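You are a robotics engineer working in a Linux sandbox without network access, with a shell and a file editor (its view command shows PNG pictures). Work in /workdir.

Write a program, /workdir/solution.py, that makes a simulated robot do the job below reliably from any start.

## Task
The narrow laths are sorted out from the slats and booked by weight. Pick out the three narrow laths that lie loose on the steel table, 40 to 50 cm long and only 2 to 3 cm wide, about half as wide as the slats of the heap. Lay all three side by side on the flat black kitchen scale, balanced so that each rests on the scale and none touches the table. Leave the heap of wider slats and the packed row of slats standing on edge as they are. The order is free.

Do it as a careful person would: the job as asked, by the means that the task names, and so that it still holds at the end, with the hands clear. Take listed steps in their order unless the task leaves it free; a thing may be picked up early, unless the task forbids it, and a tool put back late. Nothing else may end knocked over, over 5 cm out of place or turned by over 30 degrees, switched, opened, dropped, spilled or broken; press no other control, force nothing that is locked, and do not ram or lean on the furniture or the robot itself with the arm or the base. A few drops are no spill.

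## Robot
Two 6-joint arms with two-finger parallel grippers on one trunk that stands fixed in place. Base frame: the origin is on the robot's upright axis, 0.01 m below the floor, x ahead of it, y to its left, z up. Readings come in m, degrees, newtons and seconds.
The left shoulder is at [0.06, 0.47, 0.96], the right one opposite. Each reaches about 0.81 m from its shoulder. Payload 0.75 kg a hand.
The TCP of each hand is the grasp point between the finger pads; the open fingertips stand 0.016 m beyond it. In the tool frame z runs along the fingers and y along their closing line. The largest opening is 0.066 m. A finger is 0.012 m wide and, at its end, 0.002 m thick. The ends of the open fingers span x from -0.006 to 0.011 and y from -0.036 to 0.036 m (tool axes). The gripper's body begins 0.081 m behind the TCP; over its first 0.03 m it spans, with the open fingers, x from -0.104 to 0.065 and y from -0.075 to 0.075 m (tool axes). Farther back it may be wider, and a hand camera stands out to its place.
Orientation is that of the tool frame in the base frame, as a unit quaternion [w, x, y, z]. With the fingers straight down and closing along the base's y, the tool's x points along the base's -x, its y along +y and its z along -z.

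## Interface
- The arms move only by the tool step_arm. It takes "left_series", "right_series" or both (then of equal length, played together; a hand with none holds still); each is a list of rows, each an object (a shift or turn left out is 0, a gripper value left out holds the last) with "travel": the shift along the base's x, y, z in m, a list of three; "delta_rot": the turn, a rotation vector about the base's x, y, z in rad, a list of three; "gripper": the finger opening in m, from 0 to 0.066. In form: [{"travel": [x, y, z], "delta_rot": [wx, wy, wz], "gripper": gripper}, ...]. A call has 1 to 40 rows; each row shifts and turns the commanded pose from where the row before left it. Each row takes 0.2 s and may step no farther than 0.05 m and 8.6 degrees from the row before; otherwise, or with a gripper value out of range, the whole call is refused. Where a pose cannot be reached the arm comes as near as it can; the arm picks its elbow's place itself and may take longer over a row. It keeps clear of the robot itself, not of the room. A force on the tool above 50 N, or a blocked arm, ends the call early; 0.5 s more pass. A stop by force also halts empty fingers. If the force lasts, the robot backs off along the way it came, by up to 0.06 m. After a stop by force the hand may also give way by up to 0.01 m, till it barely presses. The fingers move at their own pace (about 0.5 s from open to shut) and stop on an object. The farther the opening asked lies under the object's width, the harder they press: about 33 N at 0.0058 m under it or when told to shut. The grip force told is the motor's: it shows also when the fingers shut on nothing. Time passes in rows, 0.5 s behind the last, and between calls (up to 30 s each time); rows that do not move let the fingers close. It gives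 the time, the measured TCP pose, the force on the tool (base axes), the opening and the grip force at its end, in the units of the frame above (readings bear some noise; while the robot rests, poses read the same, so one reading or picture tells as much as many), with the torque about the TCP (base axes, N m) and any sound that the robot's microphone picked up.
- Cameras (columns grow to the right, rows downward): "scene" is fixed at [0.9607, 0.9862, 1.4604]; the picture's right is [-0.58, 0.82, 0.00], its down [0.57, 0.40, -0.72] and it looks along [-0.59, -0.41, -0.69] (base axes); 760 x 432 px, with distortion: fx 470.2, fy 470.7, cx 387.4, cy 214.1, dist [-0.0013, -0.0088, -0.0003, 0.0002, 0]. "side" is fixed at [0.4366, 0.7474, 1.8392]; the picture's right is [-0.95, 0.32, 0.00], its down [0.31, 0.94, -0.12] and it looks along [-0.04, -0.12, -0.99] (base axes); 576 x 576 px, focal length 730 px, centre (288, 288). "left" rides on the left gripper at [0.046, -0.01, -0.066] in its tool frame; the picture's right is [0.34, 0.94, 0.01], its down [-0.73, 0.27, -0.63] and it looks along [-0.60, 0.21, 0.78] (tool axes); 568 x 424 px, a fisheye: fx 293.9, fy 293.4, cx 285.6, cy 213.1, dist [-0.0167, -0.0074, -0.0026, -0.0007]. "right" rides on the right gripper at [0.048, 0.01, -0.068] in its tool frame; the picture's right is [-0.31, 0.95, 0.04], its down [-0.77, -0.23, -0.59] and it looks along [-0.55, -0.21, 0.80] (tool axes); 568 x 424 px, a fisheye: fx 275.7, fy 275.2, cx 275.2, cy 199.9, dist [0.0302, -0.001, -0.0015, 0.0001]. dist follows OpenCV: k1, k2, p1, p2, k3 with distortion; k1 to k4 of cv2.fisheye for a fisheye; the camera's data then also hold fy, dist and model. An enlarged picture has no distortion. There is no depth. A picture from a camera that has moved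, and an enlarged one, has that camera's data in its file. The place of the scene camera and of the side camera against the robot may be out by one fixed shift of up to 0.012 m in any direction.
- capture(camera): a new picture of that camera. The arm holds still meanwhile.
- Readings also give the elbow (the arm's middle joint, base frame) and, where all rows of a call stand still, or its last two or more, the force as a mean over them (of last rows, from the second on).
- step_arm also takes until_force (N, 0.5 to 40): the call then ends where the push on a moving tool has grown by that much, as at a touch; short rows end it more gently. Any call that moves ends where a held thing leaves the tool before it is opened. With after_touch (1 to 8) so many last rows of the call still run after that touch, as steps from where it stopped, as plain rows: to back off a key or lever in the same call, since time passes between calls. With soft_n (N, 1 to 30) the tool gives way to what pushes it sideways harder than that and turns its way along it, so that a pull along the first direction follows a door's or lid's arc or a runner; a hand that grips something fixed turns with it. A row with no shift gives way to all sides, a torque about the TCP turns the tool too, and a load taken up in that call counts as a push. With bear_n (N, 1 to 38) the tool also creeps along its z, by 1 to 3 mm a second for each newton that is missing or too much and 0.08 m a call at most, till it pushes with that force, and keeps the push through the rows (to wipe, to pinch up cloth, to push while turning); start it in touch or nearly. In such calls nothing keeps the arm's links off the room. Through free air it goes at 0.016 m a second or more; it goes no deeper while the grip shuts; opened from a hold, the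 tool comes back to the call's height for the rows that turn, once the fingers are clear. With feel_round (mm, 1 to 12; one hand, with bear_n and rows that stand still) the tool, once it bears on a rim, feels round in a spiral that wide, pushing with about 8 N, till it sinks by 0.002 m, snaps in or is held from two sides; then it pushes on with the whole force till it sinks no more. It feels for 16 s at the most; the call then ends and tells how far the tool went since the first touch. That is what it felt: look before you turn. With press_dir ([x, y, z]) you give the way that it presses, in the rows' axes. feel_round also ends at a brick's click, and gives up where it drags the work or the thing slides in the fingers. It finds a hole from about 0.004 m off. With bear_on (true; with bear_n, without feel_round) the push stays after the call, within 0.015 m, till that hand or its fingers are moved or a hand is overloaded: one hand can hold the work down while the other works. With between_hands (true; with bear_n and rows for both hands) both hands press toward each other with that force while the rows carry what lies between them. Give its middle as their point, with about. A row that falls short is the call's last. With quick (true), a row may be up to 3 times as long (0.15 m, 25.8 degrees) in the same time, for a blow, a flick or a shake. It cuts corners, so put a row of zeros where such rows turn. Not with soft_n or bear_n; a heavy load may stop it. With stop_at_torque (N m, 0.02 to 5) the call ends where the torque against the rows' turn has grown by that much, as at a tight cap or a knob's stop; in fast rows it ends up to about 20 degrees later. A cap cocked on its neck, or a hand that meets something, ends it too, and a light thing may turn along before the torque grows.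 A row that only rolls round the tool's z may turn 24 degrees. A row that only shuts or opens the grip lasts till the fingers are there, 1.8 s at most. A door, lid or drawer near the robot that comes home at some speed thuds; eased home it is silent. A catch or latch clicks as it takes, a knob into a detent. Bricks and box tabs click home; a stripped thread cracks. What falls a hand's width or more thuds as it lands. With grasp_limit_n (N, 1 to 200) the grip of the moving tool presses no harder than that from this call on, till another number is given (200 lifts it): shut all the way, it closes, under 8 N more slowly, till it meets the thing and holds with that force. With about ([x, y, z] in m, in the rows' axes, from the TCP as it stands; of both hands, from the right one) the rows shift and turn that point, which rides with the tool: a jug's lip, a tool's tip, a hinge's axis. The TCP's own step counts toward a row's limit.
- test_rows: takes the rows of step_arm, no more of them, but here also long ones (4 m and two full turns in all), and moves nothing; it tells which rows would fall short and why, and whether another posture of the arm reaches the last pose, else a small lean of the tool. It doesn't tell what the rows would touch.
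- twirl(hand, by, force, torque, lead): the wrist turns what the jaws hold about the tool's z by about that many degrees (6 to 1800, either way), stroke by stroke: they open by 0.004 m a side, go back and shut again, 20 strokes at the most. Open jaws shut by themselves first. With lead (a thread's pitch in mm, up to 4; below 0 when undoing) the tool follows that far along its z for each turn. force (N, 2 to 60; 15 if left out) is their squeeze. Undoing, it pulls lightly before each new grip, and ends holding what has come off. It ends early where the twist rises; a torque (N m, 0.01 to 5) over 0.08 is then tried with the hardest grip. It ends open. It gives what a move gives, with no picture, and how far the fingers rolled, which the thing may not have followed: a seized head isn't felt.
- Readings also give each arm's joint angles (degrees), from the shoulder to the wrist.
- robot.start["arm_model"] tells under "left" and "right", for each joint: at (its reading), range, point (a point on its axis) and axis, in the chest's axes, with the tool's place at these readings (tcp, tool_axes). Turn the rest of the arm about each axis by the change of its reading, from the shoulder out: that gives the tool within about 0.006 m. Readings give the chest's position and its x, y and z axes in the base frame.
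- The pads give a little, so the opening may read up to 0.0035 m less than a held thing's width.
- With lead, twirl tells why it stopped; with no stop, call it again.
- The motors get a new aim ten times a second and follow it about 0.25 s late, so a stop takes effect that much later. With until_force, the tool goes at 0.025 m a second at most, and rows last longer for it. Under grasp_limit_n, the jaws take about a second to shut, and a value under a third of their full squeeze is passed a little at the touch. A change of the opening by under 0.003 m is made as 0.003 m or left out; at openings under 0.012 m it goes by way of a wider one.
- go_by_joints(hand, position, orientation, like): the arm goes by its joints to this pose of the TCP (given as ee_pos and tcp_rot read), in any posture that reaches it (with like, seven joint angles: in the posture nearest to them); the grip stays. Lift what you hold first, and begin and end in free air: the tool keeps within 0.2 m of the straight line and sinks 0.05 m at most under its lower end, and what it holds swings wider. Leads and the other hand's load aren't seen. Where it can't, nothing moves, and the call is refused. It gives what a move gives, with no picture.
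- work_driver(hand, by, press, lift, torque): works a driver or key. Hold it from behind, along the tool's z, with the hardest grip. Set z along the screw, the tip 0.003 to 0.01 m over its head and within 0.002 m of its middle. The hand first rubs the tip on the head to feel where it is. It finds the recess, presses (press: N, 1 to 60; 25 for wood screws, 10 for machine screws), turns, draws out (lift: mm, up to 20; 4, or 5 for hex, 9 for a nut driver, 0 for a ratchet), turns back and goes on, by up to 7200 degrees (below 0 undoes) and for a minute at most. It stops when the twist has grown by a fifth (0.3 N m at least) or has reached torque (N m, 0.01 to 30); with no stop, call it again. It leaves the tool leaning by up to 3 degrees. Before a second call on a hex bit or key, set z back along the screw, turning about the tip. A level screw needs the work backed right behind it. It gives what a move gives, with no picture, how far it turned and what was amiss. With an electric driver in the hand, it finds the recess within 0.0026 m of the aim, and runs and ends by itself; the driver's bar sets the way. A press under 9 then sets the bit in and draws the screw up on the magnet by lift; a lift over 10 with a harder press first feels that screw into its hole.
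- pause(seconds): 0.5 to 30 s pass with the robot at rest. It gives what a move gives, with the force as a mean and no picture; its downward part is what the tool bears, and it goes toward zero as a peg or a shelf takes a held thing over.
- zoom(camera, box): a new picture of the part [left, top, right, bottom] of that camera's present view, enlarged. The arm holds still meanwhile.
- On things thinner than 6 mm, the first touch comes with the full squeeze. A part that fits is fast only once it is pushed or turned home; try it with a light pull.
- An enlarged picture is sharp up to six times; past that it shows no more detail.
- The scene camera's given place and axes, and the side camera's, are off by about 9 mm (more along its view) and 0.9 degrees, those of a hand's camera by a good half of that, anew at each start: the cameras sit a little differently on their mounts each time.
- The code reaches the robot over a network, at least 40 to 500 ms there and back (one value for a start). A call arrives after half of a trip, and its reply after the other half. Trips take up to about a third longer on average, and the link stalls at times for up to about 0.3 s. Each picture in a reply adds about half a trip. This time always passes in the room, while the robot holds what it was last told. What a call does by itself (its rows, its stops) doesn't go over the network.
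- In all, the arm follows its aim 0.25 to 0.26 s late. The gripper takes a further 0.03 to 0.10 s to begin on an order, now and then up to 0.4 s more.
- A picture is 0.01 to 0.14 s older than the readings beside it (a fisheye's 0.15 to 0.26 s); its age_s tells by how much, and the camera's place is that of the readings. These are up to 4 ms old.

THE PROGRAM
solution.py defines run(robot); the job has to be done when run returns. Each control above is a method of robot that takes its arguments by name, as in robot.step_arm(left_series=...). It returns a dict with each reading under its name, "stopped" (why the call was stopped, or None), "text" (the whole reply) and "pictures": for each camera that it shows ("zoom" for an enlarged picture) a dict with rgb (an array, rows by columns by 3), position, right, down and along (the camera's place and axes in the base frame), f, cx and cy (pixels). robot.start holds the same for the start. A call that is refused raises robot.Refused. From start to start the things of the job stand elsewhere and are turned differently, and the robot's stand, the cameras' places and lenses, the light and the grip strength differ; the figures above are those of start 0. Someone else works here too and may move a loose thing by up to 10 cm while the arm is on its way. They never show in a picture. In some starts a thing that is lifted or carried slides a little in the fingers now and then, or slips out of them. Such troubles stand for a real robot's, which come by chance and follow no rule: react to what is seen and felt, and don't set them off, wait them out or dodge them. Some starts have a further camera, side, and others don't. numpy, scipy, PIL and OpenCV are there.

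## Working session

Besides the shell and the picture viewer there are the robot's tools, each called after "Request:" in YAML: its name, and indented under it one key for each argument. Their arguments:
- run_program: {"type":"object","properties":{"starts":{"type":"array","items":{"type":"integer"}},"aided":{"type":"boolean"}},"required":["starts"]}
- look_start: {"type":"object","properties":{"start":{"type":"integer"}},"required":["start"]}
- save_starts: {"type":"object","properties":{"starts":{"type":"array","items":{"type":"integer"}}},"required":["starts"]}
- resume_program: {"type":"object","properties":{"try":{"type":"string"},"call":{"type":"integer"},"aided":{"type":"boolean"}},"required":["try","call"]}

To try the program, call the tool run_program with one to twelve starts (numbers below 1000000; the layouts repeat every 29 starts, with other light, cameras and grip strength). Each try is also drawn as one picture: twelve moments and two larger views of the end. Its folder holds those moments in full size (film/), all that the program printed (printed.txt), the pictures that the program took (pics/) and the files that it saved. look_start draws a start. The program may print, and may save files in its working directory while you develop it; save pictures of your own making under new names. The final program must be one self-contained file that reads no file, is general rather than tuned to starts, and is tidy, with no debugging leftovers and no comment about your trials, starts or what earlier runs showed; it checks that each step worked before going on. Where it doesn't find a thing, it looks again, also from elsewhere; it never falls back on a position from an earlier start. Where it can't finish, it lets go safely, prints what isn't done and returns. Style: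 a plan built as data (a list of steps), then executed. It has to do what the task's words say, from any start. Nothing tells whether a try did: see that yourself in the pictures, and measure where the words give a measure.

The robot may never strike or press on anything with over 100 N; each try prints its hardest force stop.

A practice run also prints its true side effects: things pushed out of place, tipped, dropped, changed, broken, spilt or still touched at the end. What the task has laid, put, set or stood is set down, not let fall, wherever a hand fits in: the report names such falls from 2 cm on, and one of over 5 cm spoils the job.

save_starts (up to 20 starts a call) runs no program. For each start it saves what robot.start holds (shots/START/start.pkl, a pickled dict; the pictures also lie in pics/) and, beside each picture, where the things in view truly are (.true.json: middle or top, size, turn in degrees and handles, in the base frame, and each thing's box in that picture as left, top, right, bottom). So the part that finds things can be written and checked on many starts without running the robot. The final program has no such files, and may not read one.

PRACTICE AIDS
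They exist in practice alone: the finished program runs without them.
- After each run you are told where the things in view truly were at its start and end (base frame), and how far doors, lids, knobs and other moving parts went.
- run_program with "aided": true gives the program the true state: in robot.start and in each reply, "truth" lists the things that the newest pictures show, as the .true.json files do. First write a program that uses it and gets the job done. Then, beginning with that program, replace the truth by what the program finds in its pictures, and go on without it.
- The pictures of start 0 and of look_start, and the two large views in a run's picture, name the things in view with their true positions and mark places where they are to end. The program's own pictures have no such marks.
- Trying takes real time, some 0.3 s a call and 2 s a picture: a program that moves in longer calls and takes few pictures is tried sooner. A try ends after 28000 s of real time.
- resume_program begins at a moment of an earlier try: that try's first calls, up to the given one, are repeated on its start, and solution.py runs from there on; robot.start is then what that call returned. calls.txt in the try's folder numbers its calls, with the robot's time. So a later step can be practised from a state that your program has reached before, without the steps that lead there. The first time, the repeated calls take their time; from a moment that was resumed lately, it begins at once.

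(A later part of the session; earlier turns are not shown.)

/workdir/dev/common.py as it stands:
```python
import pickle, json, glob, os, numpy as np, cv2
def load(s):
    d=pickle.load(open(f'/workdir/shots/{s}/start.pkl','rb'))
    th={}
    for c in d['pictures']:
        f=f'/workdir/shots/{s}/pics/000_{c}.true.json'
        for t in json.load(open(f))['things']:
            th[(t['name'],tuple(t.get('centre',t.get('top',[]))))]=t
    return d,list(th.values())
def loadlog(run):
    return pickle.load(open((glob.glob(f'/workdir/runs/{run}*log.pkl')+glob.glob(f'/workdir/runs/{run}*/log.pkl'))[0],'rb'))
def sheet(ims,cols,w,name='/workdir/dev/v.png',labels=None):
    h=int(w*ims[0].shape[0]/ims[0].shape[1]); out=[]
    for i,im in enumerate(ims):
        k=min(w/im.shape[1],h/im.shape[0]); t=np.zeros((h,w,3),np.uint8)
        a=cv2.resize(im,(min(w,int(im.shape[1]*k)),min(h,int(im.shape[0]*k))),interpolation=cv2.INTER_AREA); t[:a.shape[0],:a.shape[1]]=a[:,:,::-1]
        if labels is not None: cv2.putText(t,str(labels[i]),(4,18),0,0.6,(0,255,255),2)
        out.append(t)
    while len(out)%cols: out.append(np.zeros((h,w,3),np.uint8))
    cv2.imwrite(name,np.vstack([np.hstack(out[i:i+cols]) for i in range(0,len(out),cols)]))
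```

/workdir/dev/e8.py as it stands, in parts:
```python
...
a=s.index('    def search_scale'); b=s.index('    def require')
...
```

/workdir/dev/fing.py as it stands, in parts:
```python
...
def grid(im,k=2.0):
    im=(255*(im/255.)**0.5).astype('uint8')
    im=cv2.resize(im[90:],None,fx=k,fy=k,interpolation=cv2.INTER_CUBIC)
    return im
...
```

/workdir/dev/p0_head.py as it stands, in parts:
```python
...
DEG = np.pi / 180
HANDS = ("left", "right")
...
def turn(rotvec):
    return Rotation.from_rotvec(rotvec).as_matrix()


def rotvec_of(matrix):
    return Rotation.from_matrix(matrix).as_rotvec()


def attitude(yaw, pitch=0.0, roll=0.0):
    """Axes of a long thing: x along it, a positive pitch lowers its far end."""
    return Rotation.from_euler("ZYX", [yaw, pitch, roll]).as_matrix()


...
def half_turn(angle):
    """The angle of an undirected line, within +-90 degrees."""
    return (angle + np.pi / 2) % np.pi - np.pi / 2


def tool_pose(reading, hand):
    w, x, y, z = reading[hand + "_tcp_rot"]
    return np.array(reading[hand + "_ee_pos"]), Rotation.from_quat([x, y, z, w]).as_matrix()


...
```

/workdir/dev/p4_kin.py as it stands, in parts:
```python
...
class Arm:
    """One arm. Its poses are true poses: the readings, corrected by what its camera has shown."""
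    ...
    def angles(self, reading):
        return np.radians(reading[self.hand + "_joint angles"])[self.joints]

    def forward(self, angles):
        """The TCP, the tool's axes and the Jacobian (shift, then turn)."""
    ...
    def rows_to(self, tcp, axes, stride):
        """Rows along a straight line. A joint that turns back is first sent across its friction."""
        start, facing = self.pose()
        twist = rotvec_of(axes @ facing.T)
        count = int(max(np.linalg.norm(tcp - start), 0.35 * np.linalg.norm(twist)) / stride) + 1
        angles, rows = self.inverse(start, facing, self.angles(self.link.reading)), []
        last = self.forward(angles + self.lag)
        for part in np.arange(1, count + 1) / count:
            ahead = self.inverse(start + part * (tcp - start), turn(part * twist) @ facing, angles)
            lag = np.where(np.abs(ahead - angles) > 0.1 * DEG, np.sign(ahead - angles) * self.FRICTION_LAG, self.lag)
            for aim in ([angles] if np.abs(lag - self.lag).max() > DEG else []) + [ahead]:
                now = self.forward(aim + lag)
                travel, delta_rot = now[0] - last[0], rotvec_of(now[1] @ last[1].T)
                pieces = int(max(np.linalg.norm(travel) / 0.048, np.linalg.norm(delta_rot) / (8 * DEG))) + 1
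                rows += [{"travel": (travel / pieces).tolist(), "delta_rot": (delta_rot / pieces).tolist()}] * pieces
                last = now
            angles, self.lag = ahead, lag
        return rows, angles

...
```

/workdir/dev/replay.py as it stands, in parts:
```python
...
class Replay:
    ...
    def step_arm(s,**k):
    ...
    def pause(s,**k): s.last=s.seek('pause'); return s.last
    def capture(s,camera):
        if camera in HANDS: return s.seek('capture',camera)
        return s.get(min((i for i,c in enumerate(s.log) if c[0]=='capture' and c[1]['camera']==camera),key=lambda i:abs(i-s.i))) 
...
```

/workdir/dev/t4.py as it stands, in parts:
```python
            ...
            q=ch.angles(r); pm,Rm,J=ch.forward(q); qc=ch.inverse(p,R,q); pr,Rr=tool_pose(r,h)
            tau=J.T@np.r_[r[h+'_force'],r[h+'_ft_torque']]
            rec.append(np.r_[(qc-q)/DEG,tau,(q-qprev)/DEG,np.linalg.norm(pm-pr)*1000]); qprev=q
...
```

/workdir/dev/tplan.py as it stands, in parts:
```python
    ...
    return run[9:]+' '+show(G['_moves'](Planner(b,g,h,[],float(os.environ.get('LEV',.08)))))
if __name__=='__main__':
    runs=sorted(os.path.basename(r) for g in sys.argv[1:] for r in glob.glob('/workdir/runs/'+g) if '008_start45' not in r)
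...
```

View /workdir/dev/v.png

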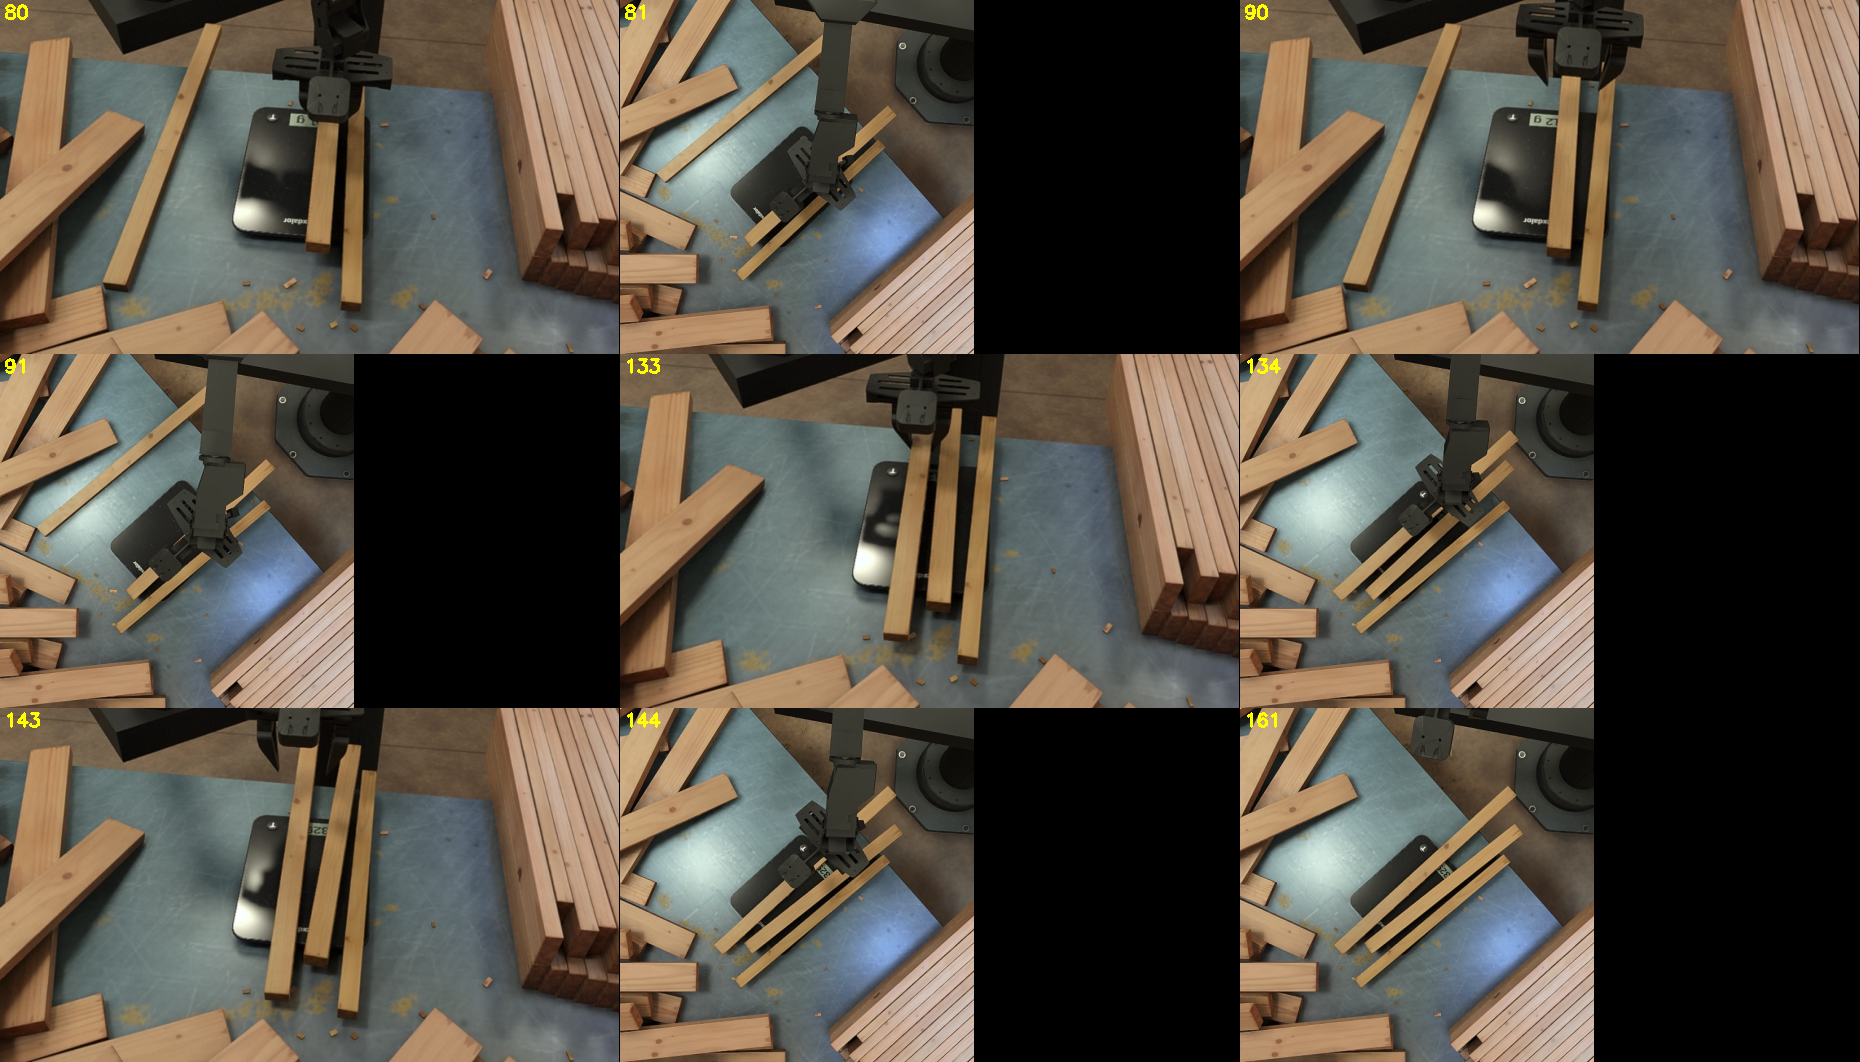

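```bash
cd /workdir/dev && cat > t37.py <<'E'
from lib import *
import lib
def P(t): return np.array(t['centre']), half_turn(t['yaw']*DEG)
for run in sorted(r for g in sys.argv[1:] for r in glob.glob('/workdir/runs/'+g)):
    log,_=pickle.load(open(run+'/rec.pkl','rb'))
    for i,(n,k,r) in enumerate(log):
        if n!='step_arm' or i<5: continue
        h=list(k)[0].split('_')[0]; rows=k[h+'_series']
        if not(len(rows)==2 and 0.015<rows[0].get('gripper',0)<0.05 and 'travel' not in rows[0]): continue
        j=i-1
        while log[j][0]=='step_arm': j-=1
        T=lambda c:{tuple(t['size']):t for t in log[c][2].get('truth') or [] if t['name']=='narrow lath'}
        tcp,ax=tool_pose(r,h); t0=T(j)
        if len(t0)<2: continue
        held=max(t0,key=lambda s:t0[s]['centre'][2])
        if held not in T(i-1): continue
        c,y=P(T(i-1)[held]); R=attitude(y); f=c+R[:,0]*((tcp-c)@R[:,0])
        for s in t0:
            if s==held: continue
            def off(cc):
                if s not in T(cc): return np.nan
                c2,y2=P(T(cc)[s]); return (c2-f)@attitude(y2)[:,1]
            if not abs(off(j))<0.055 or abs(t0[s]['centre'][2]-c[2])>0.008: continue
            sg=np.sign(off(j)); gap=abs(off(j))-(s[1]+held[1])/2
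            pitch=np.arcsin(ax[:,2]@R[:,0])/DEG; lean=-sg*np.arcsin(ax[:,2]@R[:,1])/DEG
            cs=[i-1,i,i+1,i+2]
            print(os.path.basename(run)[4:],'gap %2.0f h%2.0f p%2.0f lean%3.0f'%(gap*1e3,s[2]*1e3,pitch,lean),'nudge',' '.join('%3.0f'%(sg*(off(q)-off(j))*1e3) for q in cs),'| tool',' '.join('%3.0f'%(sg*(tool_pose(log[q][2],h)[0]-tool_pose(log[i-1][2],h)[0])@R[:,1]*1e3) for q in [j+1]+cs[1:]),'w %.1f %.1f'%(log[i-1][2][h+'_width']*1e3,r[h+'_width']*1e3))
E
python t37.py '008*' '009*' '010*'
```

```text
start40 gap 15 h21 p32 lean  4 nudge   0   1   1   1 | tool   1  -1  -3  -5 w 27.4 35.4
start40 gap 17 h21 p18 lean -3 nudge   0   0   0   0 | tool  -1  -0   2   3 w 27.5 36.0
start40 gap 17 h22 p33 lean  4 nudge   0   1   1   1 | tool   6   0  -2  -5 w 27.5 35.4
start41 gap 14 h21 p35 lean -1 nudge   0   3   3   3 | tool   1   0   2   4 w 27.5 35.4
start41 gap 14 h22 p25 lean  1 nudge   0   4   4   4 | tool   2  -0  -1   0 w 27.5 35.4
start42 gap 22 h17 p20 lean  2 nudge  -0  -0  -0  -0 | tool  -1   0   0  -2 w 27.2 35.2
start42 gap 15 h21 p45 lean  5 nudge   0   2   2   2 | tool  -1  -1  -3  -6 w 27.6 35.2
start42 gap 15 h22 p35 lean -6 nudge   0   0   0   0 | tool   2  -1  -1   5 w 28.0 36.0
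start43 gap 15 h22 p36 lean  2 nudge   0   0   0   0 | tool   2   0  -3  -3 w 27.4 35.4
start43 gap 15 h22 p21 lean -2 nudge  -0  -0  -0  -0 | tool  -1  -1   2   1 w 21.1 29.1
start44 gap 17 h22 p37 lean -4 nudge   0   2   2   2 | tool   0  -1   2   1 w 27.2 35.4
start44 gap 17 h22 p20 lean  1 nudge  -0   1   1   1 | tool   4   0  -2   0 w 21.1 29.2
start45 gap 23 h17 p19 lean -0 nudge  -0  -0  -0  -0 | tool   0   0  -1  -3 w 27.3 35.4
start45 gap 23 h17 p20 lean -0 nudge  -0  -0  -0  -0 | tool   1  -1  -1  -4 w 27.3 35.4
start45 gap 24 h17 p19 lean -1 nudge  -0  -0  -0  -0 | tool  -1  -1  -4  -5 w 27.3 35.4
start45 gap 25 h17 p19 lean -1 nudge  -0  -0  -0  -0 | tool -43  -1  -3  -4 w 27.3 35.4
start47 gap 16 h21 p33 lean  4 nudge   0   6   6   6 | tool  -0  -1  -4  -8 w 27.6 35.3
start47 gap 17 h22 p36 lean -6 nudge   0   0   0   0 | tool   0  -0   3   4 w 27.3 35.3
start53 gap 26 h17 p26 lean  3 nudge  -0  -0  -0  -0 | tool  -0   0  -2  -0 w 27.3 35.3
start53 gap 14 h22 p29 lean  2 nudge   0   6   6   6 | tool   1  -0  -2  -7 w 27.3 35.3
start53 gap 15 h22 p 9 lean -0 nudge  -0   1   1   1 | tool   0  -0   2   4 w 21.1 29.1
start45 gap 11 h21 p33 lean  7 nudge   4   6   6   6 | tool   1  -1  -1  -0 w 27.3 35.4
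start45 gap 14 h22 p36 lean  3 nudge   0   5   5   5 | tool   1  -1  -2  -1 w 27.3 35.1
start48 gap 12 h21 p-2 lean -1 nudge   0   1   1   1 | tool  -1  -1   1   1 w 27.5 35.5
start48 gap 15 h22 p18 lean  0 nudge   0   5   5   5 | tool  -1  -0   2   3 w 27.5 35.8
start49 gap 14 h21 p38 lean  8 nudge   3  10  10  10 | tool   1  -0   0  -1 w 27.6 35.7
start49 gap 18 h22 p37 lean -8 nudge   0   0   0   0 | tool   2   1  -1   3 w 27.6 35.7
start50 gap 23 h17 p48 lean  4 nudge  -0  -0  -0  -0 | tool -139   1   1   2 w 27.5 35.5
start50 gap 23 h17 p41 lean  5 nudge  -0  -0  -0  -0 | tool   1  -1  -4  -5 w 27.5 35.5
start50 gap 16 h17 p38 lean  5 nudge  -0  -0  -0  -0 | tool  -4   0   0   0 w 27.5 35.5
start50 gap 18 h17 p41 lean  5 nudge  -0  -0  -0  -0 | tool  -2  -0  -4  -3 w 27.5 35.5
start50 gap 19 h17 p42 lean  6 nudge  -0  -0  -0  -0 | tool   1  -3  -4  -6 w 27.5 35.5
start50 gap 23 h17 p42 lean  6 nudge  -0  -0  -0  -0 | tool   4   0  -1  -3 w 27.5 35.5
start50 gap 23 h17 p42 lean  5 nudge  -0  -0  -0  -0 | tool   7  -1  -4  -6 w 27.5 35.5
start50 gap 26 h17 p43 lean  5 nudge  -0  -0  -0  -0 | tool   3   0  -1  -4 w 27.5 35.5
start50 gap 26 h17 p41 lean  5 nudge  -0  -0  -0  -0 | tool   1  -1  -3  -3 w 27.5 35.5
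start50 gap 26 h17 p42 lean  5 nudge  -0  -0  -0  -0 | tool  -0   0  -2  -1 w 27.5 35.5
start50 gap 14 h21 p37 lean -7 nudge   0   0   0   0 | tool  -5   1   3   4 w 27.5 35.5
start50 gap 17 h22 p35 lean -4 nudge   0   0   0   0 | tool  -1   1   1   3 w 27.5 35.5
start55 gap 16 h21 p40 lean -5 nudge   0   0   0   0 | tool  -3  -1   2   0 w 28.3 36.4
start55 gap 19 h22 p36 lean -1 nudge   0   0   0   0 | tool   1  -2  -0   1 w 27.4 35.6
start56 gap 16 h21 p37 lean -4 nudge   0   0   0   0 | tool   3  -0  -1   1 w 27.5 35.4
start56 gap 20 h22 p30 lean -2 nudge   0   0   0   0 | tool   1   0   1  -0 w 27.5 35.4
start57 gap 15 h21 p44 lean -9 nudge   0   0   0   0 | tool  -0   0   3   5 w 29.1 37.1
start57 gap 12 h22 p35 lean-11 nudge   0   0   0   0 | tool  -0   0   0   2 w 28.2 36.2
start58 gap 14 h21 p 1 lean -2 nudge   0   0   0   0 | tool   1   0  -1  -1 w 27.4 35.3
start58 gap 14 h22 p 6 lean -2 nudge   0   0   0   0 | tool   1  -0  -1  -1 w 27.4 35.3
start50 gap 17 h21 p39 lean -9 nudge   0   0   0   0 | tool  -1   1   3   4 w 27.5 35.5
start50 gap 14 h22 p40 lean -6 nudge   0   0   0   0 | tool  -1  -1   2   1 w 27.4 35.4
start59 gap 14 h22 p27 lean  4 nudge   0   5   5   5 | tool   2  -0   0   2 w 27.4 35.5
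start59 gap 12 h22 p12 lean  3 nudge  -0   3   3   3 | tool   2  -1  -1  -1 w 21.5 29.2
start60 gap 15 h22 p30 lean  2 nudge   0   6   6   6 | tool   3   1  -4  -5 w 27.4 35.3
start60 gap  9 h22 p16 lean  1 nudge   1   8   8   8 | tool   1  -1   2   2 w 21.1 29.0
start61 gap 14 h22 p 1 lean -3 nudge  -0   2   2   2 | tool  -1  -0   0   1 w 21.1 29.1
start61 gap 11 h22 p 5 lean  2 nudge   1   6   6   6 | tool  -0  -0  -1  -2 w 27.2 35.2
start62 gap 14 h21 p-0 lean  1 nudge   0   0   0   0 | tool   1   0  -0  -1 w 27.3 35.5
start62 gap 13 h22 p 4 lean  3 nudge   0   1   1   1 | tool   1  -1  -1  -3 w 27.3 35.5
start63 gap 15 h21 p39 lean  4 nudge   0   6   6   6 | tool   3   1   3   3 w 27.6 35.4
start63 gap 12 h22 p42 lean -2 nudge   0   3   3   3 | tool  -0  -0  -0   1 w 27.6 35.7
start64 gap 12 h21 p38 lean  7 nudge   0   7   7   7 | tool   2  -0  -2  -3 w 28.1 36.0
start64 gap 17 h22 p35 lean -7 nudge   0   0   0   0 | tool   0  -0  -2   4 w 27.8 35.7
start65 gap 17 h22 p35 lean -7 nudge   0   0   0   0 | tool  -1  -1   3   4 w 27.3 35.4
start65 gap 17 h22 p28 lean  0 nudge  -0  -0  -0  -0 | tool   4  -0  -1   4 w 21.2 29.0
start66 gap 14 h21 p33 lean  2 nudge   0   1   1   1 | tool  -1  -1  -2  -3 w 27.5 35.5
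start66 gap 15 h22 p34 lean  5 nudge   0   2   2   2 | tool   2  -1  -4  -4 w 27.5 35.5
start67 gap 14 h21 p36 lean  4 nudge   0   5   5   5 | tool  -2   1   1   1 w 27.6 35.6
start67 gap 11 h22 p36 lean  6 nudge   5   8   8   8 | tool  -0  -1  -2  -1 w 27.6 35.6
start68 gap 16 h21 p28 lean -6 nudge   0   0   0   0 | tool  -0   1   4   5 w 27.4 35.3
start68 gap 19 h21 p32 lean -9 nudge   0  -3  -3  -3 | tool   0   1   3   4 w 27.4 35.3
start68 gap 14 h22 p28 lean -7 nudge   0   0   0   0 | tool   5  -1  -1   4 w 27.4 35.3
```

```bash
cd /workdir && cat > solution.py <<'E'
import numpy as np
def run(robot):
    h='right'
    def show(tag,r):
        print(tag,round(r[h+'_width'],4),r[h+'_grasp_force'],r[h+'_ee_pos'],r[h+'_force'],[(t['centre'],t['yaw'],t['tilt']) for t in r.get('truth') or [] if t['name']=='narrow lath'])
    r=robot.capture(camera='scene'); r=robot.pause(seconds=0.5); show('start',r); w=r[h+'_width']
    for d in (-0.0015,0.0017,0.0049,0.0081):
        r=robot.step_arm(right_series=[{'gripper':w+d},{}]); show(d,r)
E
```

```text
(no output)
```

Request:
resume_program:
  try: "012_start77"
  call: 136
  aided: true

```text
start 77: the program ran to its end; ended at 152 s after 6 calls; force stops 0; side effects: the hand isn't clear of heap a10; picture: runs/013_start77/film.png
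truly, at the start (base frame, m): narrow lath middle [0.65, -0.359, 0.8], turned -51.0 degrees; kitchen scale middle [0.573, -0.486, 0.798], turned -127.0 degrees; narrow lath middle [0.484, -0.574, 0.801], turned -44.0 degrees; narrow lath middle [0.414, -0.608, 0.798], turned 141.0 degrees; wood crumb middle [0.457, -0.33, 0.791], turned -129.0 degrees; kitchen scale tare button middle [0.471, -0.479, 0.808], slid to -0.0 (shut 0.0, open 0.002); stacked slat middle [0.674, -0.138, 0.867], turned -38.0 degrees; stacked slat middle [0.661, -0.178, 0.869], turned -38.0 degrees; stacked slat middle [0.676, -0.166, 0.868], turned -38.0 degrees; stacked slat middle [0.707, -0.114, 0.868], turned -38.0 degrees; stacked slat middle [0.668, -0.208, 0.867], turned -38.0 degrees; stacked slat middle [0.707, -0.139, 0.868], turned -38.0 degrees; stacked slat middle [0.687, -0.149, 0.815], turned -38.0 degrees; stacked slat middle [0.727, -0.104, 0.868], turned -38.0 degrees; wood splinter middle [0.552, -0.339, 0.791], turned -115.0 degrees; stacked slat middle [0.67, -0.21, 0.815], turned -38.0 degrees
truly, at the end (base frame, m): narrow lath middle [0.617, -0.43, 0.818], turned -39.0 degrees; kitchen scale middle [0.573, -0.486, 0.798], turned -127.0 degrees; narrow lath middle [0.541, -0.425, 0.819], turned -38.0 degrees; narrow lath middle [0.514, -0.465, 0.816], turned 143.0 degrees; kitchen scale tare button middle [0.471, -0.479, 0.808], slid to -0.0 (shut 0.0, open 0.002); wood crumb middle [0.457, -0.33, 0.791], turned -129.0 degrees; wood splinter middle [0.552, -0.339, 0.791], turned -115.0 degrees; wood splinter middle [0.703, -0.588, 0.791], turned -84.0 degrees; wood crumb middle [0.677, -0.632, 0.791], turned -115.0 degrees; stacked slat middle [0.67, -0.21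, 0.815], turned -38.0 degrees; stacked slat middle [0.668, -0.208, 0.867], turned -38.0 degrees; stacked slat middle [0.687, -0.199, 0.815], turned -38.0 degrees; stacked slat middle [0.661, -0.178, 0.869], turned -38.0 degrees; stacked slat middle [0.691, -0.177, 0.815], turned -38.0 degrees; wood crumb middle [0.772, -0.573, 0.791], turned -93.0 degrees; stacked slat middle [0.676, -0.166, 0.868], turned -38.0 degrees
truly, parts that move: kitchen scale tare button slides from 0 (shut) to 2 (open) mm: -0 at the start, -0 to -0 on the way, -0 at the end
start 0.0274 21.7 [0.469, -0.4304, 0.8237] [-3.6, -2.0, 13.0] [([0.617, -0.43, 0.818], -39.0, 0), ([0.538, -0.429, 0.819], -36.0, 0), ([0.514, -0.463, 0.82], 143.0, 5)]
-0.0015 0.0278 6.2 [0.4683, -0.4302, 0.8213] [-1.2, -0.9, 8.1] [([0.617, -0.43, 0.818], -39.0, 0), ([0.538, -0.429, 0.819], -36.0, 0), ([0.514, -0.464, 0.819], 143.0, 3)]
0.0017 0.0288 0.1 [0.4661, -0.4304, 0.8173] [-4.0, -1.0, 3.4] [([0.617, -0.43, 0.818], -39.0, 0), ([0.541, -0.425, 0.819], -38.0, 0), ([0.514, -0.465, 0.816], 143.0, 0)]
0.0049 0.0318 0.0 [0.4662, -0.4309, 0.8173] [-0.9, 0.6, 4.9] [([0.617, -0.43, 0.818], -39.0, 0), ([0.541, -0.425, 0.819], -38.0, 0), ([0.514, -0.465, 0.816], 143.0, 0)]
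0.0081 0.0357 0.0 [0.4661, -0.4297, 0.8172] [-1.7, 0.2, 3.8] [([0.617, -0.43, 0.818], -39.0, 0), ([0.541, -0.425, 0.819], -38.0, 0), ([0.514, -0.465, 0.816], 143.0, 0)]
```

```bash
cd /workdir/dev && cat > t38.py <<'E'
from lib import *
import matplotlib; matplotlib.use('Agg'); import matplotlib.pyplot as plt
class L: pass
def data(run):
    log,_=pickle.load(open(run+'/rec.pkl','rb')); link=L(); link.reading=log[0][2]; D=[]
    arms={h:Arm(link,h) for h in HANDS}; cmd={h:list(tool_pose(log[0][2],h)) for h in HANDS}
    for i,(n,k,r) in enumerate(log):
        if n!='step_arm': continue
        h=list(k)[0].split('_')[0]; a=arms[h]
        for row in k[h+'_series']:
            cmd[h][0]=cmd[h][0]+row.get('travel',np.zeros(3)); cmd[h][1]=turn(row.get('delta_rot',np.zeros(3)))@cmd[h][1]
        if r['stopped']: cmd[h]=list(tool_pose(r,h)); continue
        q=a.angles(r); p,R,J=a.forward(q); t,A=tool_pose(r,h)
        lag=np.linalg.solve(J,np.r_[cmd[h][0]-t,rotvec_of(cmd[h][1]@A.T)])
        tau=J.T@np.r_[r[h+'_force'],r[h+'_ft_torque']]
        D.append([HANDS.index(h),i,np.linalg.norm((t-a.shoulder)[:2]),*(lag/DEG),*tau,*((cmd[h][0]-t)*1e3),*r[h+'_force']])
    return np.array(D)
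if __name__=='__main__':
    runs=sorted(r for g in sys.argv[1:] for r in glob.glob('/workdir/runs/'+g))
    f,ax=plt.subplots(len(runs),4,figsize=(18,3*len(runs)))
    for k,run in enumerate(runs):
        D=data(run)
        for j in range(4):
            for h,m in ((0,'o'),(1,'x')):
                d=D[D[:,0]==h]; ax[k,j].scatter(d[:,3+j] if j<3 else d[:,17],d[:,9+j] if j<3 else d[:,20],c=d[:,2],marker=m,vmin=0.25,vmax=0.65,s=14)
            ax[k,j].grid(); ax[k,j].set_title(run[-7:]+(' joint %d'%j if j<3 else ' dz/Fz'),fontsize=8)
    plt.tight_layout(); plt.savefig('v.png',dpi=80)
E
python t38.py '012_start7[67]' '012_start8[01]'
```

```text
Traceback (most recent call last):
  File "/workdir/dev/t38.py", line 2, in <module>
    import matplotlib; matplotlib.use('Agg'); import matplotlib.pyplot as plt
    ^^^^^^^^^^^^^^^^^
ModuleNotFoundError: No module named 'matplotlib'
```

View /workdir/dev/v.png

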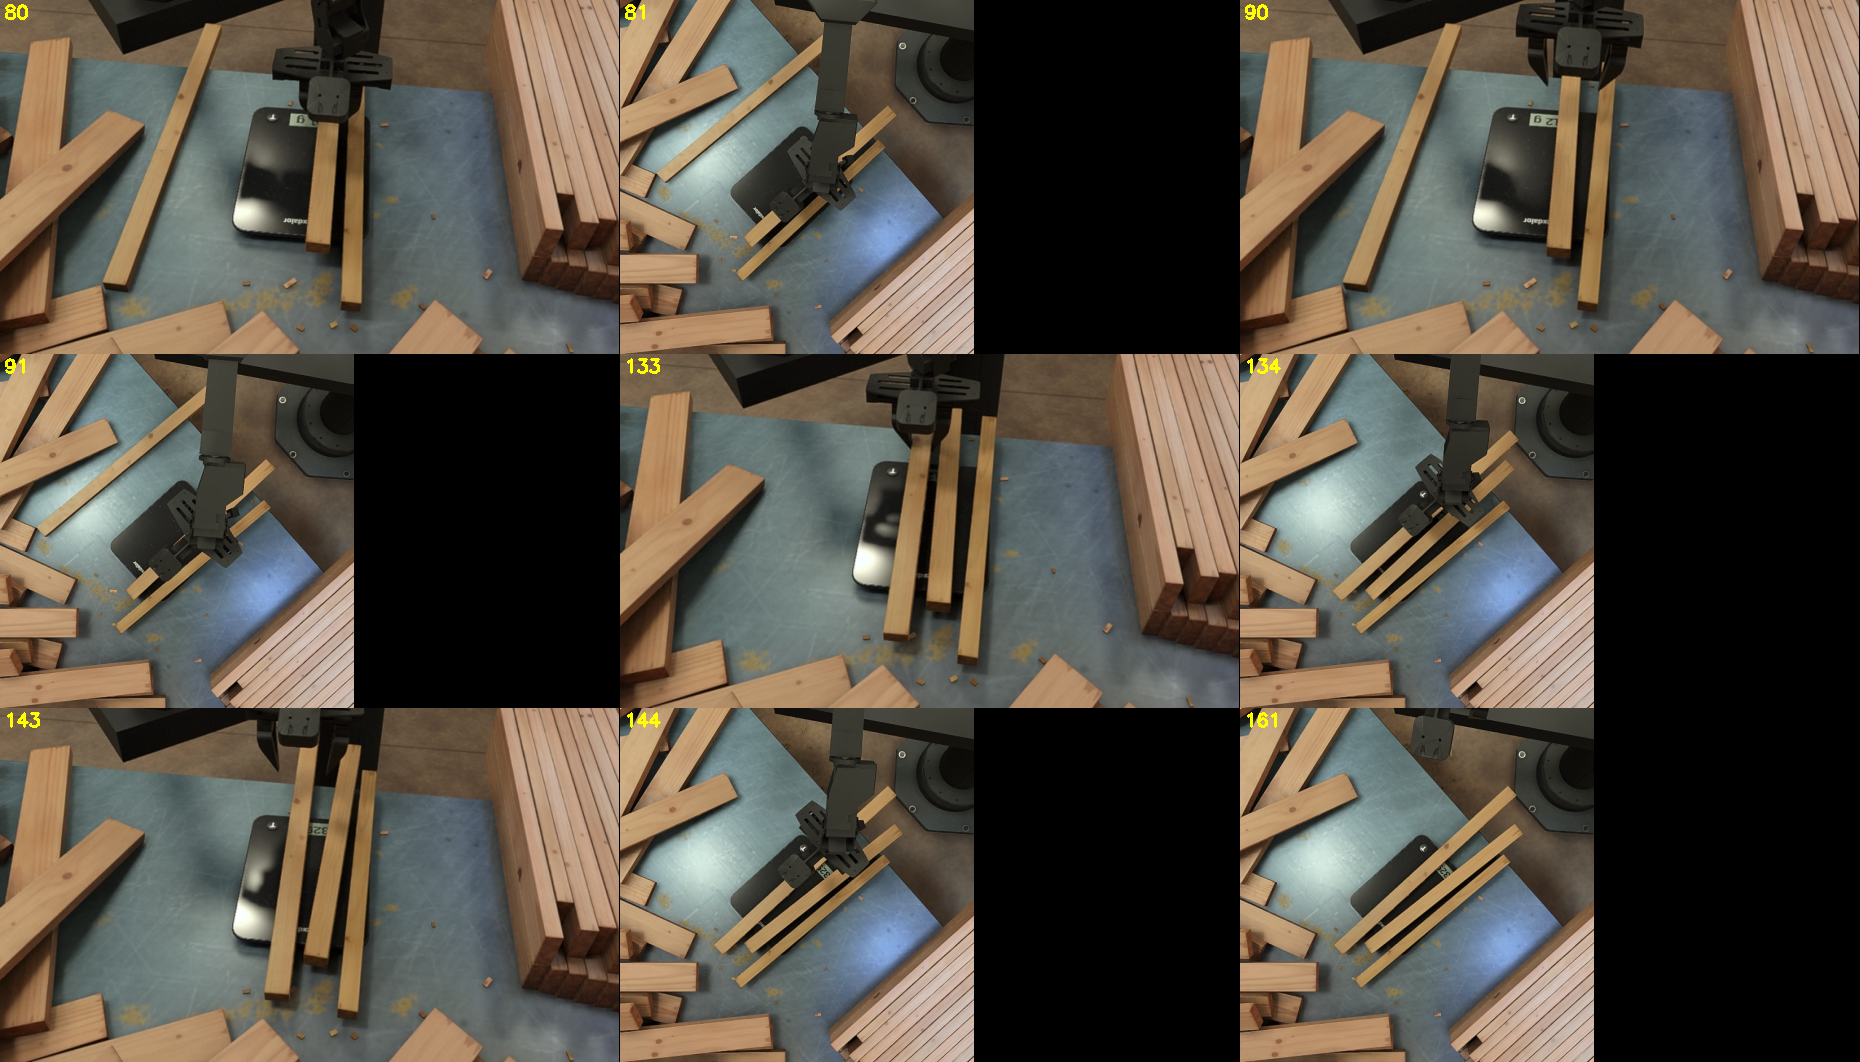

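```bash
cd /workdir/dev && python - <<'E'
s=open('t38.py').read().replace("import matplotlib; matplotlib.use('Agg'); import matplotlib.pyplot as plt\n","")
s=s[:s.index("    f,ax=")]+'''    rows=[]
    for run in runs:
        D=data(run); ims=[]
        for j,(cx,cy,sx,sy,gx,gy) in enumerate(((3,9,1.5,4,.5,1),(4,10,3,10,1,2),(5,11,3,6,1,2),(17,20,30,24,10,5))):
            im=np.full((260,400,3),255,np.uint8); P=lambda x,y:(int(200+x/sx*200),int(130-y/sy*130))
            for g in range(-5,6): c=(0,0,0) if g==0 else (220,)*3; cv2.line(im,P(g*gx,-sy),P(g*gx,sy),c); cv2.line(im,P(-sx,g*gy),P(sx,g*gy),c)
            for d in D:
                u=float(np.clip((d[2]-0.25)/0.4,0,1)); cv2.circle(im,P(np.clip(d[cx],-sx,sx),np.clip(d[cy],-sy,sy)),3,(255*(1-u),150*d[0],255*u),-1 if d[0] else 1)
            cv2.putText(im,run[-7:]+' %d grid %g/%g'%(j,gx,gy),(5,14),0,.45,(0,0,0)); ims.append(im)
        rows.append(np.hstack(ims))
    cv2.imwrite('v.png',np.vstack(rows))
'''
open('t38.py','w').write(s)
E
python t38.py '012_start7[67]' '012_start8[01]'
```

```text
(no output)
```

View /workdir/dev/v.png

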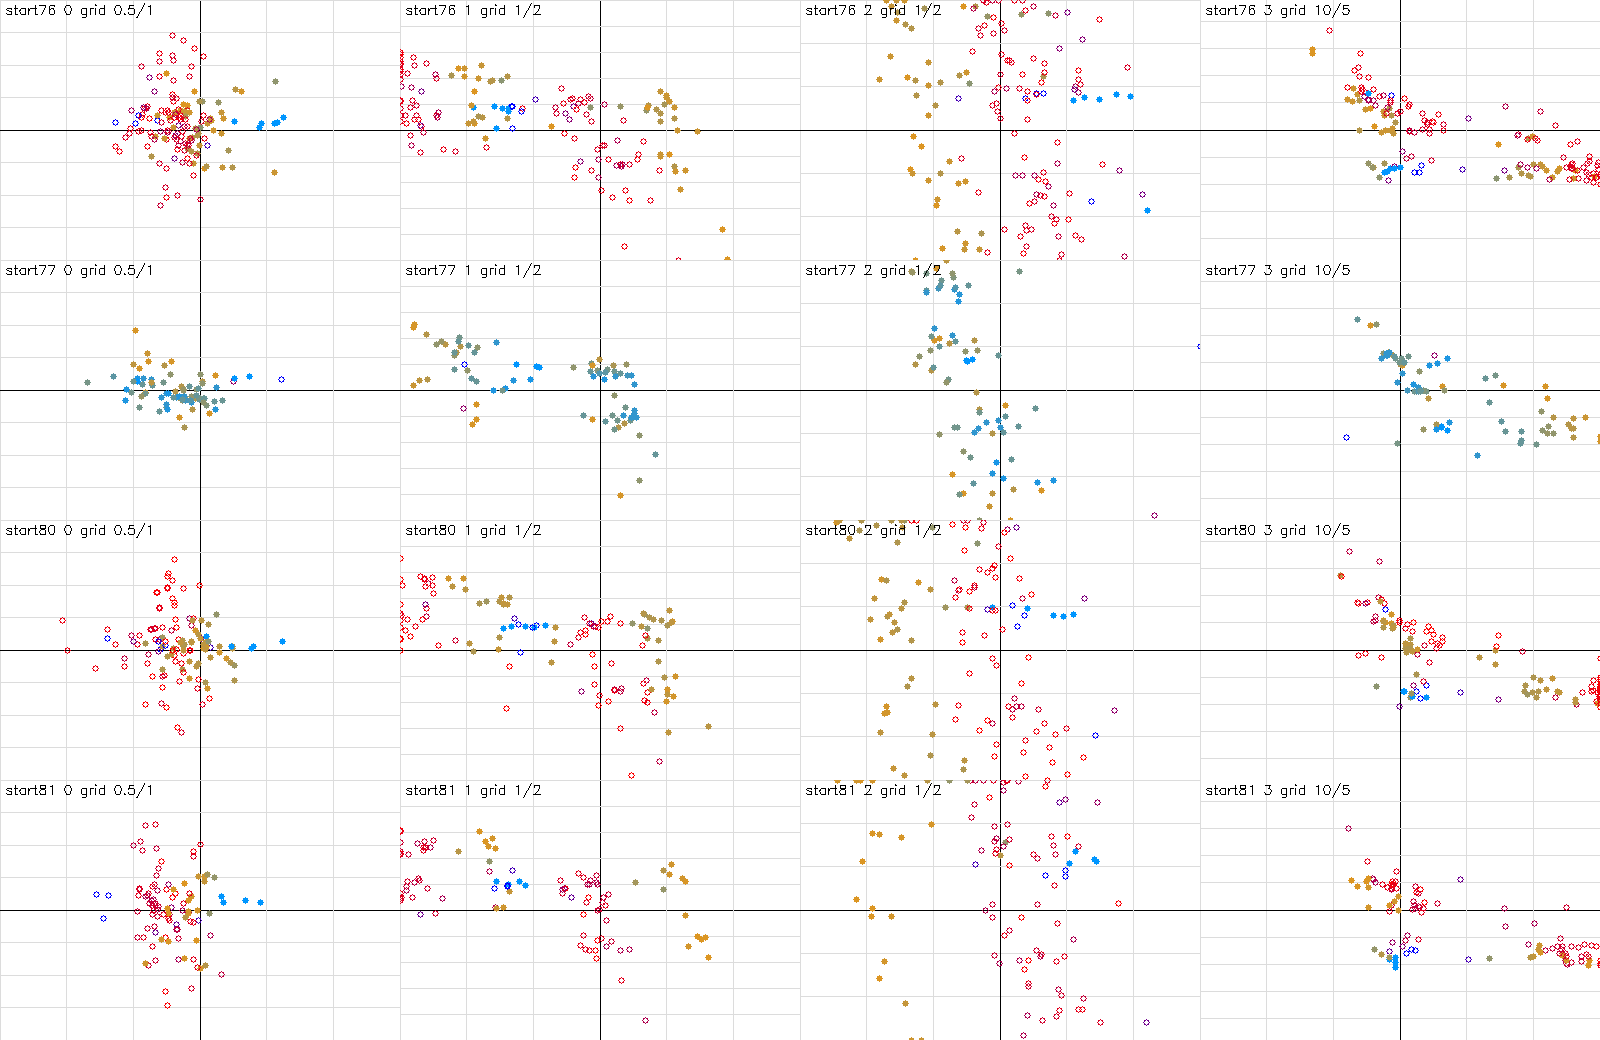

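```bash
cd /workdir/dev && python - <<'E'
s=open('t37.py').read()
s=s[:s.index("            print(os.path")]+'''            sink=(tool_pose(log[i-1][2],h)[0]-tcp)[2]*1e3; fall=(c[2]-T(i+2)[held]['centre'][2])*1e3 if held in T(i+2) else np.nan
            O.append((gap*1e3,s[2]*1e3,pitch,lean,sg*(off(i-1)-off(j))*1e3,sg*(off(i+2)-off(j))*1e3,sink,fall))
O=np.array(O); O=O[np.isfinite(O).all(1)]; np.set_printoptions(precision=1,suppress=True,linewidth=200)
print(len(O),'gap h pitch lean nudge_low nudge sink fall'); print(np.percentile(O,[0,10,50,90,100],axis=0))
H=O[O[:,5]>0.7]
if len(H)>6:
    A=np.c_[np.ones(len(H)),H[:,[2,3,6]]]; x=np.linalg.lstsq(A,H[:,5]+H[:,0],rcond=None)[0]; print('needed gap = c+pitch+lean+sink',x.round(2).tolist(),np.std(A@x-H[:,5]-H[:,0]),len(H))
else: print(H)
'''
s=s.replace("for run in sorted","O=[]\nfor run in sorted")
open('t39.py','w').write(s)
E
python t39.py '007*' '008*' '009*' '010*'
```

```text
83 gap h pitch lean nudge_low nudge sink fall
[[  9.1  17.   -2.3 -11.4   0.   -3.3  -1.    0. ]
 [ 11.7  17.    5.4  -6.6   0.    0.   -0.4   0. ]
 [ 15.3  22.   33.7   0.8   0.    0.    0.1   1. ]
 [ 23.   22.   42.1   5.5   0.    5.6   3.7   3. ]
 [ 26.4  22.   55.6   7.6   4.7  16.7   8.3   4. ]]
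needed gap = c+pitch+lean+sink [13.84, 0.12, 0.27, 0.11] 2.5647078659626477 38
```

```bash
cd /workdir && python - <<'E'
import pickle
log,_=pickle.load(open('runs/012_start80/rec.pkl','rb'))
calls=[log[i][1] for i in range(216,222)]
open('solution.py','w').write('CALLS=%r\n'%calls+'''
def run(robot):
    h='left'
    def show(tag,r):
        print(tag,round(r[h+'_width'],4),r[h+'_ee_pos'],r[h+'_force'],[(t['centre'],t['yaw'],t['tilt']) for t in r.get('truth') or [] if t['name'] in('narrow lath','kitchen scale') and t['size'][1]>0.025])
    r=robot.capture(camera='scene'); r=robot.pause(seconds=0.5); show('start',r)
    for i,c in enumerate(CALLS): show(i,robot.step_arm(**c))
''')
E
```

```text
(no output)
```

Request:
resume_program:
  try: "012_start80"
  call: 215
  aided: true

```text
start 80: the program ran to its end; ended at 231 s after 8 calls; force stops 0; side effects: none; picture: runs/014_start80/film.png
truly, at the start (base frame, m): narrow lath middle [0.574, 0.177, 0.791], turned 0.0 degrees; kitchen scale middle [0.619, 0.031, 0.789], turned -100.0 degrees; narrow lath middle [0.586, -0.102, 0.791], turned 0.0 degrees; narrow lath middle [0.569, -0.164, 0.789], turned 1.0 degrees; short wooden slat middle [0.397, 0.69, 0.907], turned 14.0 degrees; short wide slat middle [0.415, 0.638, 0.894], turned 14.0 degrees; stacked slat middle [0.474, 0.764, 0.858], turned 1.0 degrees; stacked slat middle [0.488, 0.745, 0.858], turned 1.0 degrees; stacked slat middle [0.487, 0.667, 0.858], turned 1.0 degrees; stacked slat middle [0.481, 0.648, 0.858], turned 1.0 degrees; stacked slat middle [0.496, 0.726, 0.858], turned 1.0 degrees; stacked slat middle [0.485, 0.784, 0.858], turned 1.0 degrees; stacked slat middle [0.506, 0.688, 0.858], turned 1.0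 degrees; stacked slat middle [0.508, 0.707, 0.858], turned 1.0 degrees; stacked slat middle [0.483, 0.803, 0.858], turned 1.0 degrees; stacked slat middle [0.513, 0.63, 0.858], turned 1.0 degrees
truly, at the end (base frame, m): narrow lath middle [0.622, 0.1, 0.809], turned -12.0 degrees; kitchen scale middle [0.619, 0.032, 0.789], turned -101.0 degrees; narrow lath middle [0.593, 0.057, 0.816], turned -19.0 degrees; narrow lath middle [0.554, 0.025, 0.807], turned -12.0 degrees; kitchen scale tare button middle [0.524, -0.006, 0.799], slid to -0.0 (shut 0.0, open 0.002); wood splinter middle [0.51, 0.122, 0.781], turned -58.0 degrees; wood splinter middle [0.635, 0.226, 0.781], turned -57.0 degrees; stacked slat middle [0.509, 0.295, 0.858], turned 1.0 degrees; stacked slat middle [0.512, 0.295, 0.806], turned 1.0 degrees; stacked slat middle [0.484, 0.314, 0.859], turned 1.0 degrees; stacked slat middle [0.518, 0.314, 0.806], turned 1.0 degrees; stacked slat middle [0.488, 0.333, 0.858], turned 1.0 degrees; wood splinter middle [0.782, 0.097, 0.781], turned -40.0 degrees; stacked slat middle [0.507, 0.333, 0.806], turned 1.0 degrees; stacked slat middle [0.469, 0.353, 0.858], turned 1.0 degrees; wood crumb middle [0.793, 0.133, 0.781], turned 79.0 degrees
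truly, parts that move: kitchen scale tare button slides from 0 (shut) to 2 (open) mm: -0 at the start, -0 to -0 on the way, -0 at the end
start 0.0283 [0.5098, 0.0424, 0.8454] [-13.8, 15.4, 1.4] [([0.619, 0.032, 0.789], -100.0, 0), ([0.593, 0.059, 0.809], -11.0, 0), ([0.558, 0.026, 0.832], -11.0, 5)]
0 0.0283 [0.5086, 0.0454, 0.8318] [2.2, -3.9, 4.7] [([0.619, 0.032, 0.789], -100.0, 0), ([0.593, 0.059, 0.809], -11.0, 0), ([0.557, 0.029, 0.818], -10.0, 5)]
1 0.0283 [0.5086, 0.0422, 0.8282] [-9.2, 7.5, 9.3] [([0.619, 0.032, 0.789], -100.0, 0), ([0.593, 0.059, 0.809], -11.0, 0), ([0.557, 0.025, 0.816], -10.0, 6)]
2 0.0283 [0.5066, 0.0407, 0.8212] [-9.9, 6.4, 9.0] [([0.619, 0.032, 0.789], -100.0, 0), ([0.592, 0.054, 0.817], -16.0, 5), ([0.554, 0.023, 0.808], -11.0, 5)]
3 0.0363 [0.5058, 0.0401, 0.8211] [-4.8, 4.2, -1.3] [([0.619, 0.032, 0.789], -101.0, 0), ([0.592, 0.056, 0.816], -18.0, 5), ([0.554, 0.023, 0.807], -12.0, 0)]
4 0.0363 [0.5082, 0.0472, 0.8408] [-1.1, 1.9, -8.4] [([0.619, 0.032, 0.789], -101.0, 0), ([0.593, 0.057, 0.816], -19.0, 5), ([0.554, 0.025, 0.807], -12.0, 0)]
5 0.0363 [0.5097, 0.0404, 0.8991] [-0.9, 1.8, -9.1] [([0.619, 0.032, 0.789], -101.0, 0), ([0.593, 0.057, 0.816], -19.0, 5), ([0.554, 0.025, 0.807], -12.0, 0)]
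```

```bash
cd /workdir/dev && cat > t40.py <<'E'
import re,glob,sys,numpy as np
np.set_printoptions(precision=1,suppress=True,linewidth=200)
O=[]
for f in sorted(r for g in sys.argv[1:] for r in glob.glob('/workdir/runs/'+g+'/trace.txt')):
    plan=[]
    for l in open(f):
        T=[list(map(float,m.split())) for m in re.findall(r'\(([-\d. ]+)\)',l)] if not 'GONE' in l and not 'STOP' in l else []
        if l.startswith('survey'): plan=[]
        if 'PLAN' in l: plan.append(T[0])
        if l.startswith('release') and plan:
            p=plan.pop(0)
            if p[2]>10 and len(T)>1: O.append([p[1],*(np.array(T[1])-p)[[0,1,3]],*(np.array(T[1])-T[0])[[0,1,3]]])
O=np.array(O)
for lo,hi in ((-40,0),(0,45),(45,90)):
    o=O[(O[:,0]>lo)&(O[:,0]<=hi)]; print(lo,len(o),'true-plan along,across,yaw | true-est'); print(np.percentile(o,[0,10,50,90,100],axis=0))
E
python t40.py '008*' '009*' '010*'; python - <<'E'
import json,glob
for f in sorted(glob.glob('/workdir/shots/*/pics/*scene*.true.json'))[:40:8]:
    d=json.load(open(f)); d=d if isinstance(d,list) else d.get('things')
    print([(t['name'][-6:],t.get('size'),t.get('foot_top_z')) for t in d if 'scale' in t['name']])
E
```

```text
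-40 27 true-plan along,across,yaw | true-est
[[-20.   -3.   -3.   -1.   -2.   -2.   -0.8]
 [-17.   -2.   -2.   -0.5  -1.   -1.   -0.4]
 [-16.    0.    0.    0.    0.    0.    0. ]
 [-16.    1.8   1.    1.    2.4   1.    0.6]
 [-12.    7.    1.    2.5   4.    1.    2.6]]
0 27 true-plan along,across,yaw | true-est
[[22.  -3.  -3.  -1.  -3.  -1.  -1.1]
 [25.  -2.  -1.  -0.7 -1.  -1.  -0.3]
 [26.  -1.   0.   0.   0.   0.   0. ]
 [27.   4.   1.   0.   3.6  1.   0.4]
 [27.   9.   3.   0.   9.   2.   0.7]]
45 26 true-plan along,across,yaw | true-est
[[63.  -2.  -4.  -2.  -2.  -2.  -0.9]
 [64.5 -1.  -3.  -0.2 -1.  -1.  -0.4]
 [66.   0.   0.   0.  -0.5  0.   0.1]
 [67.   5.   1.   0.2  3.5  1.   0.5]
 [70.   8.   2.   1.   5.   1.   0.8]]
[(' scale', [0.17, 0.22, 0.018], [0.789, 0.807]), ('button', None, None)]
[(' scale', [0.17, 0.22, 0.018], [0.787, 0.805]), ('button', None, None)]
[(' scale', [0.17, 0.22, 0.018], [0.774, 0.792]), ('button', None, None)]
[(' scale', [0.17, 0.22, 0.018], [0.772, 0.79])]
[(' scale', [0.17, 0.22, 0.018], [0.773, 0.791])]
```

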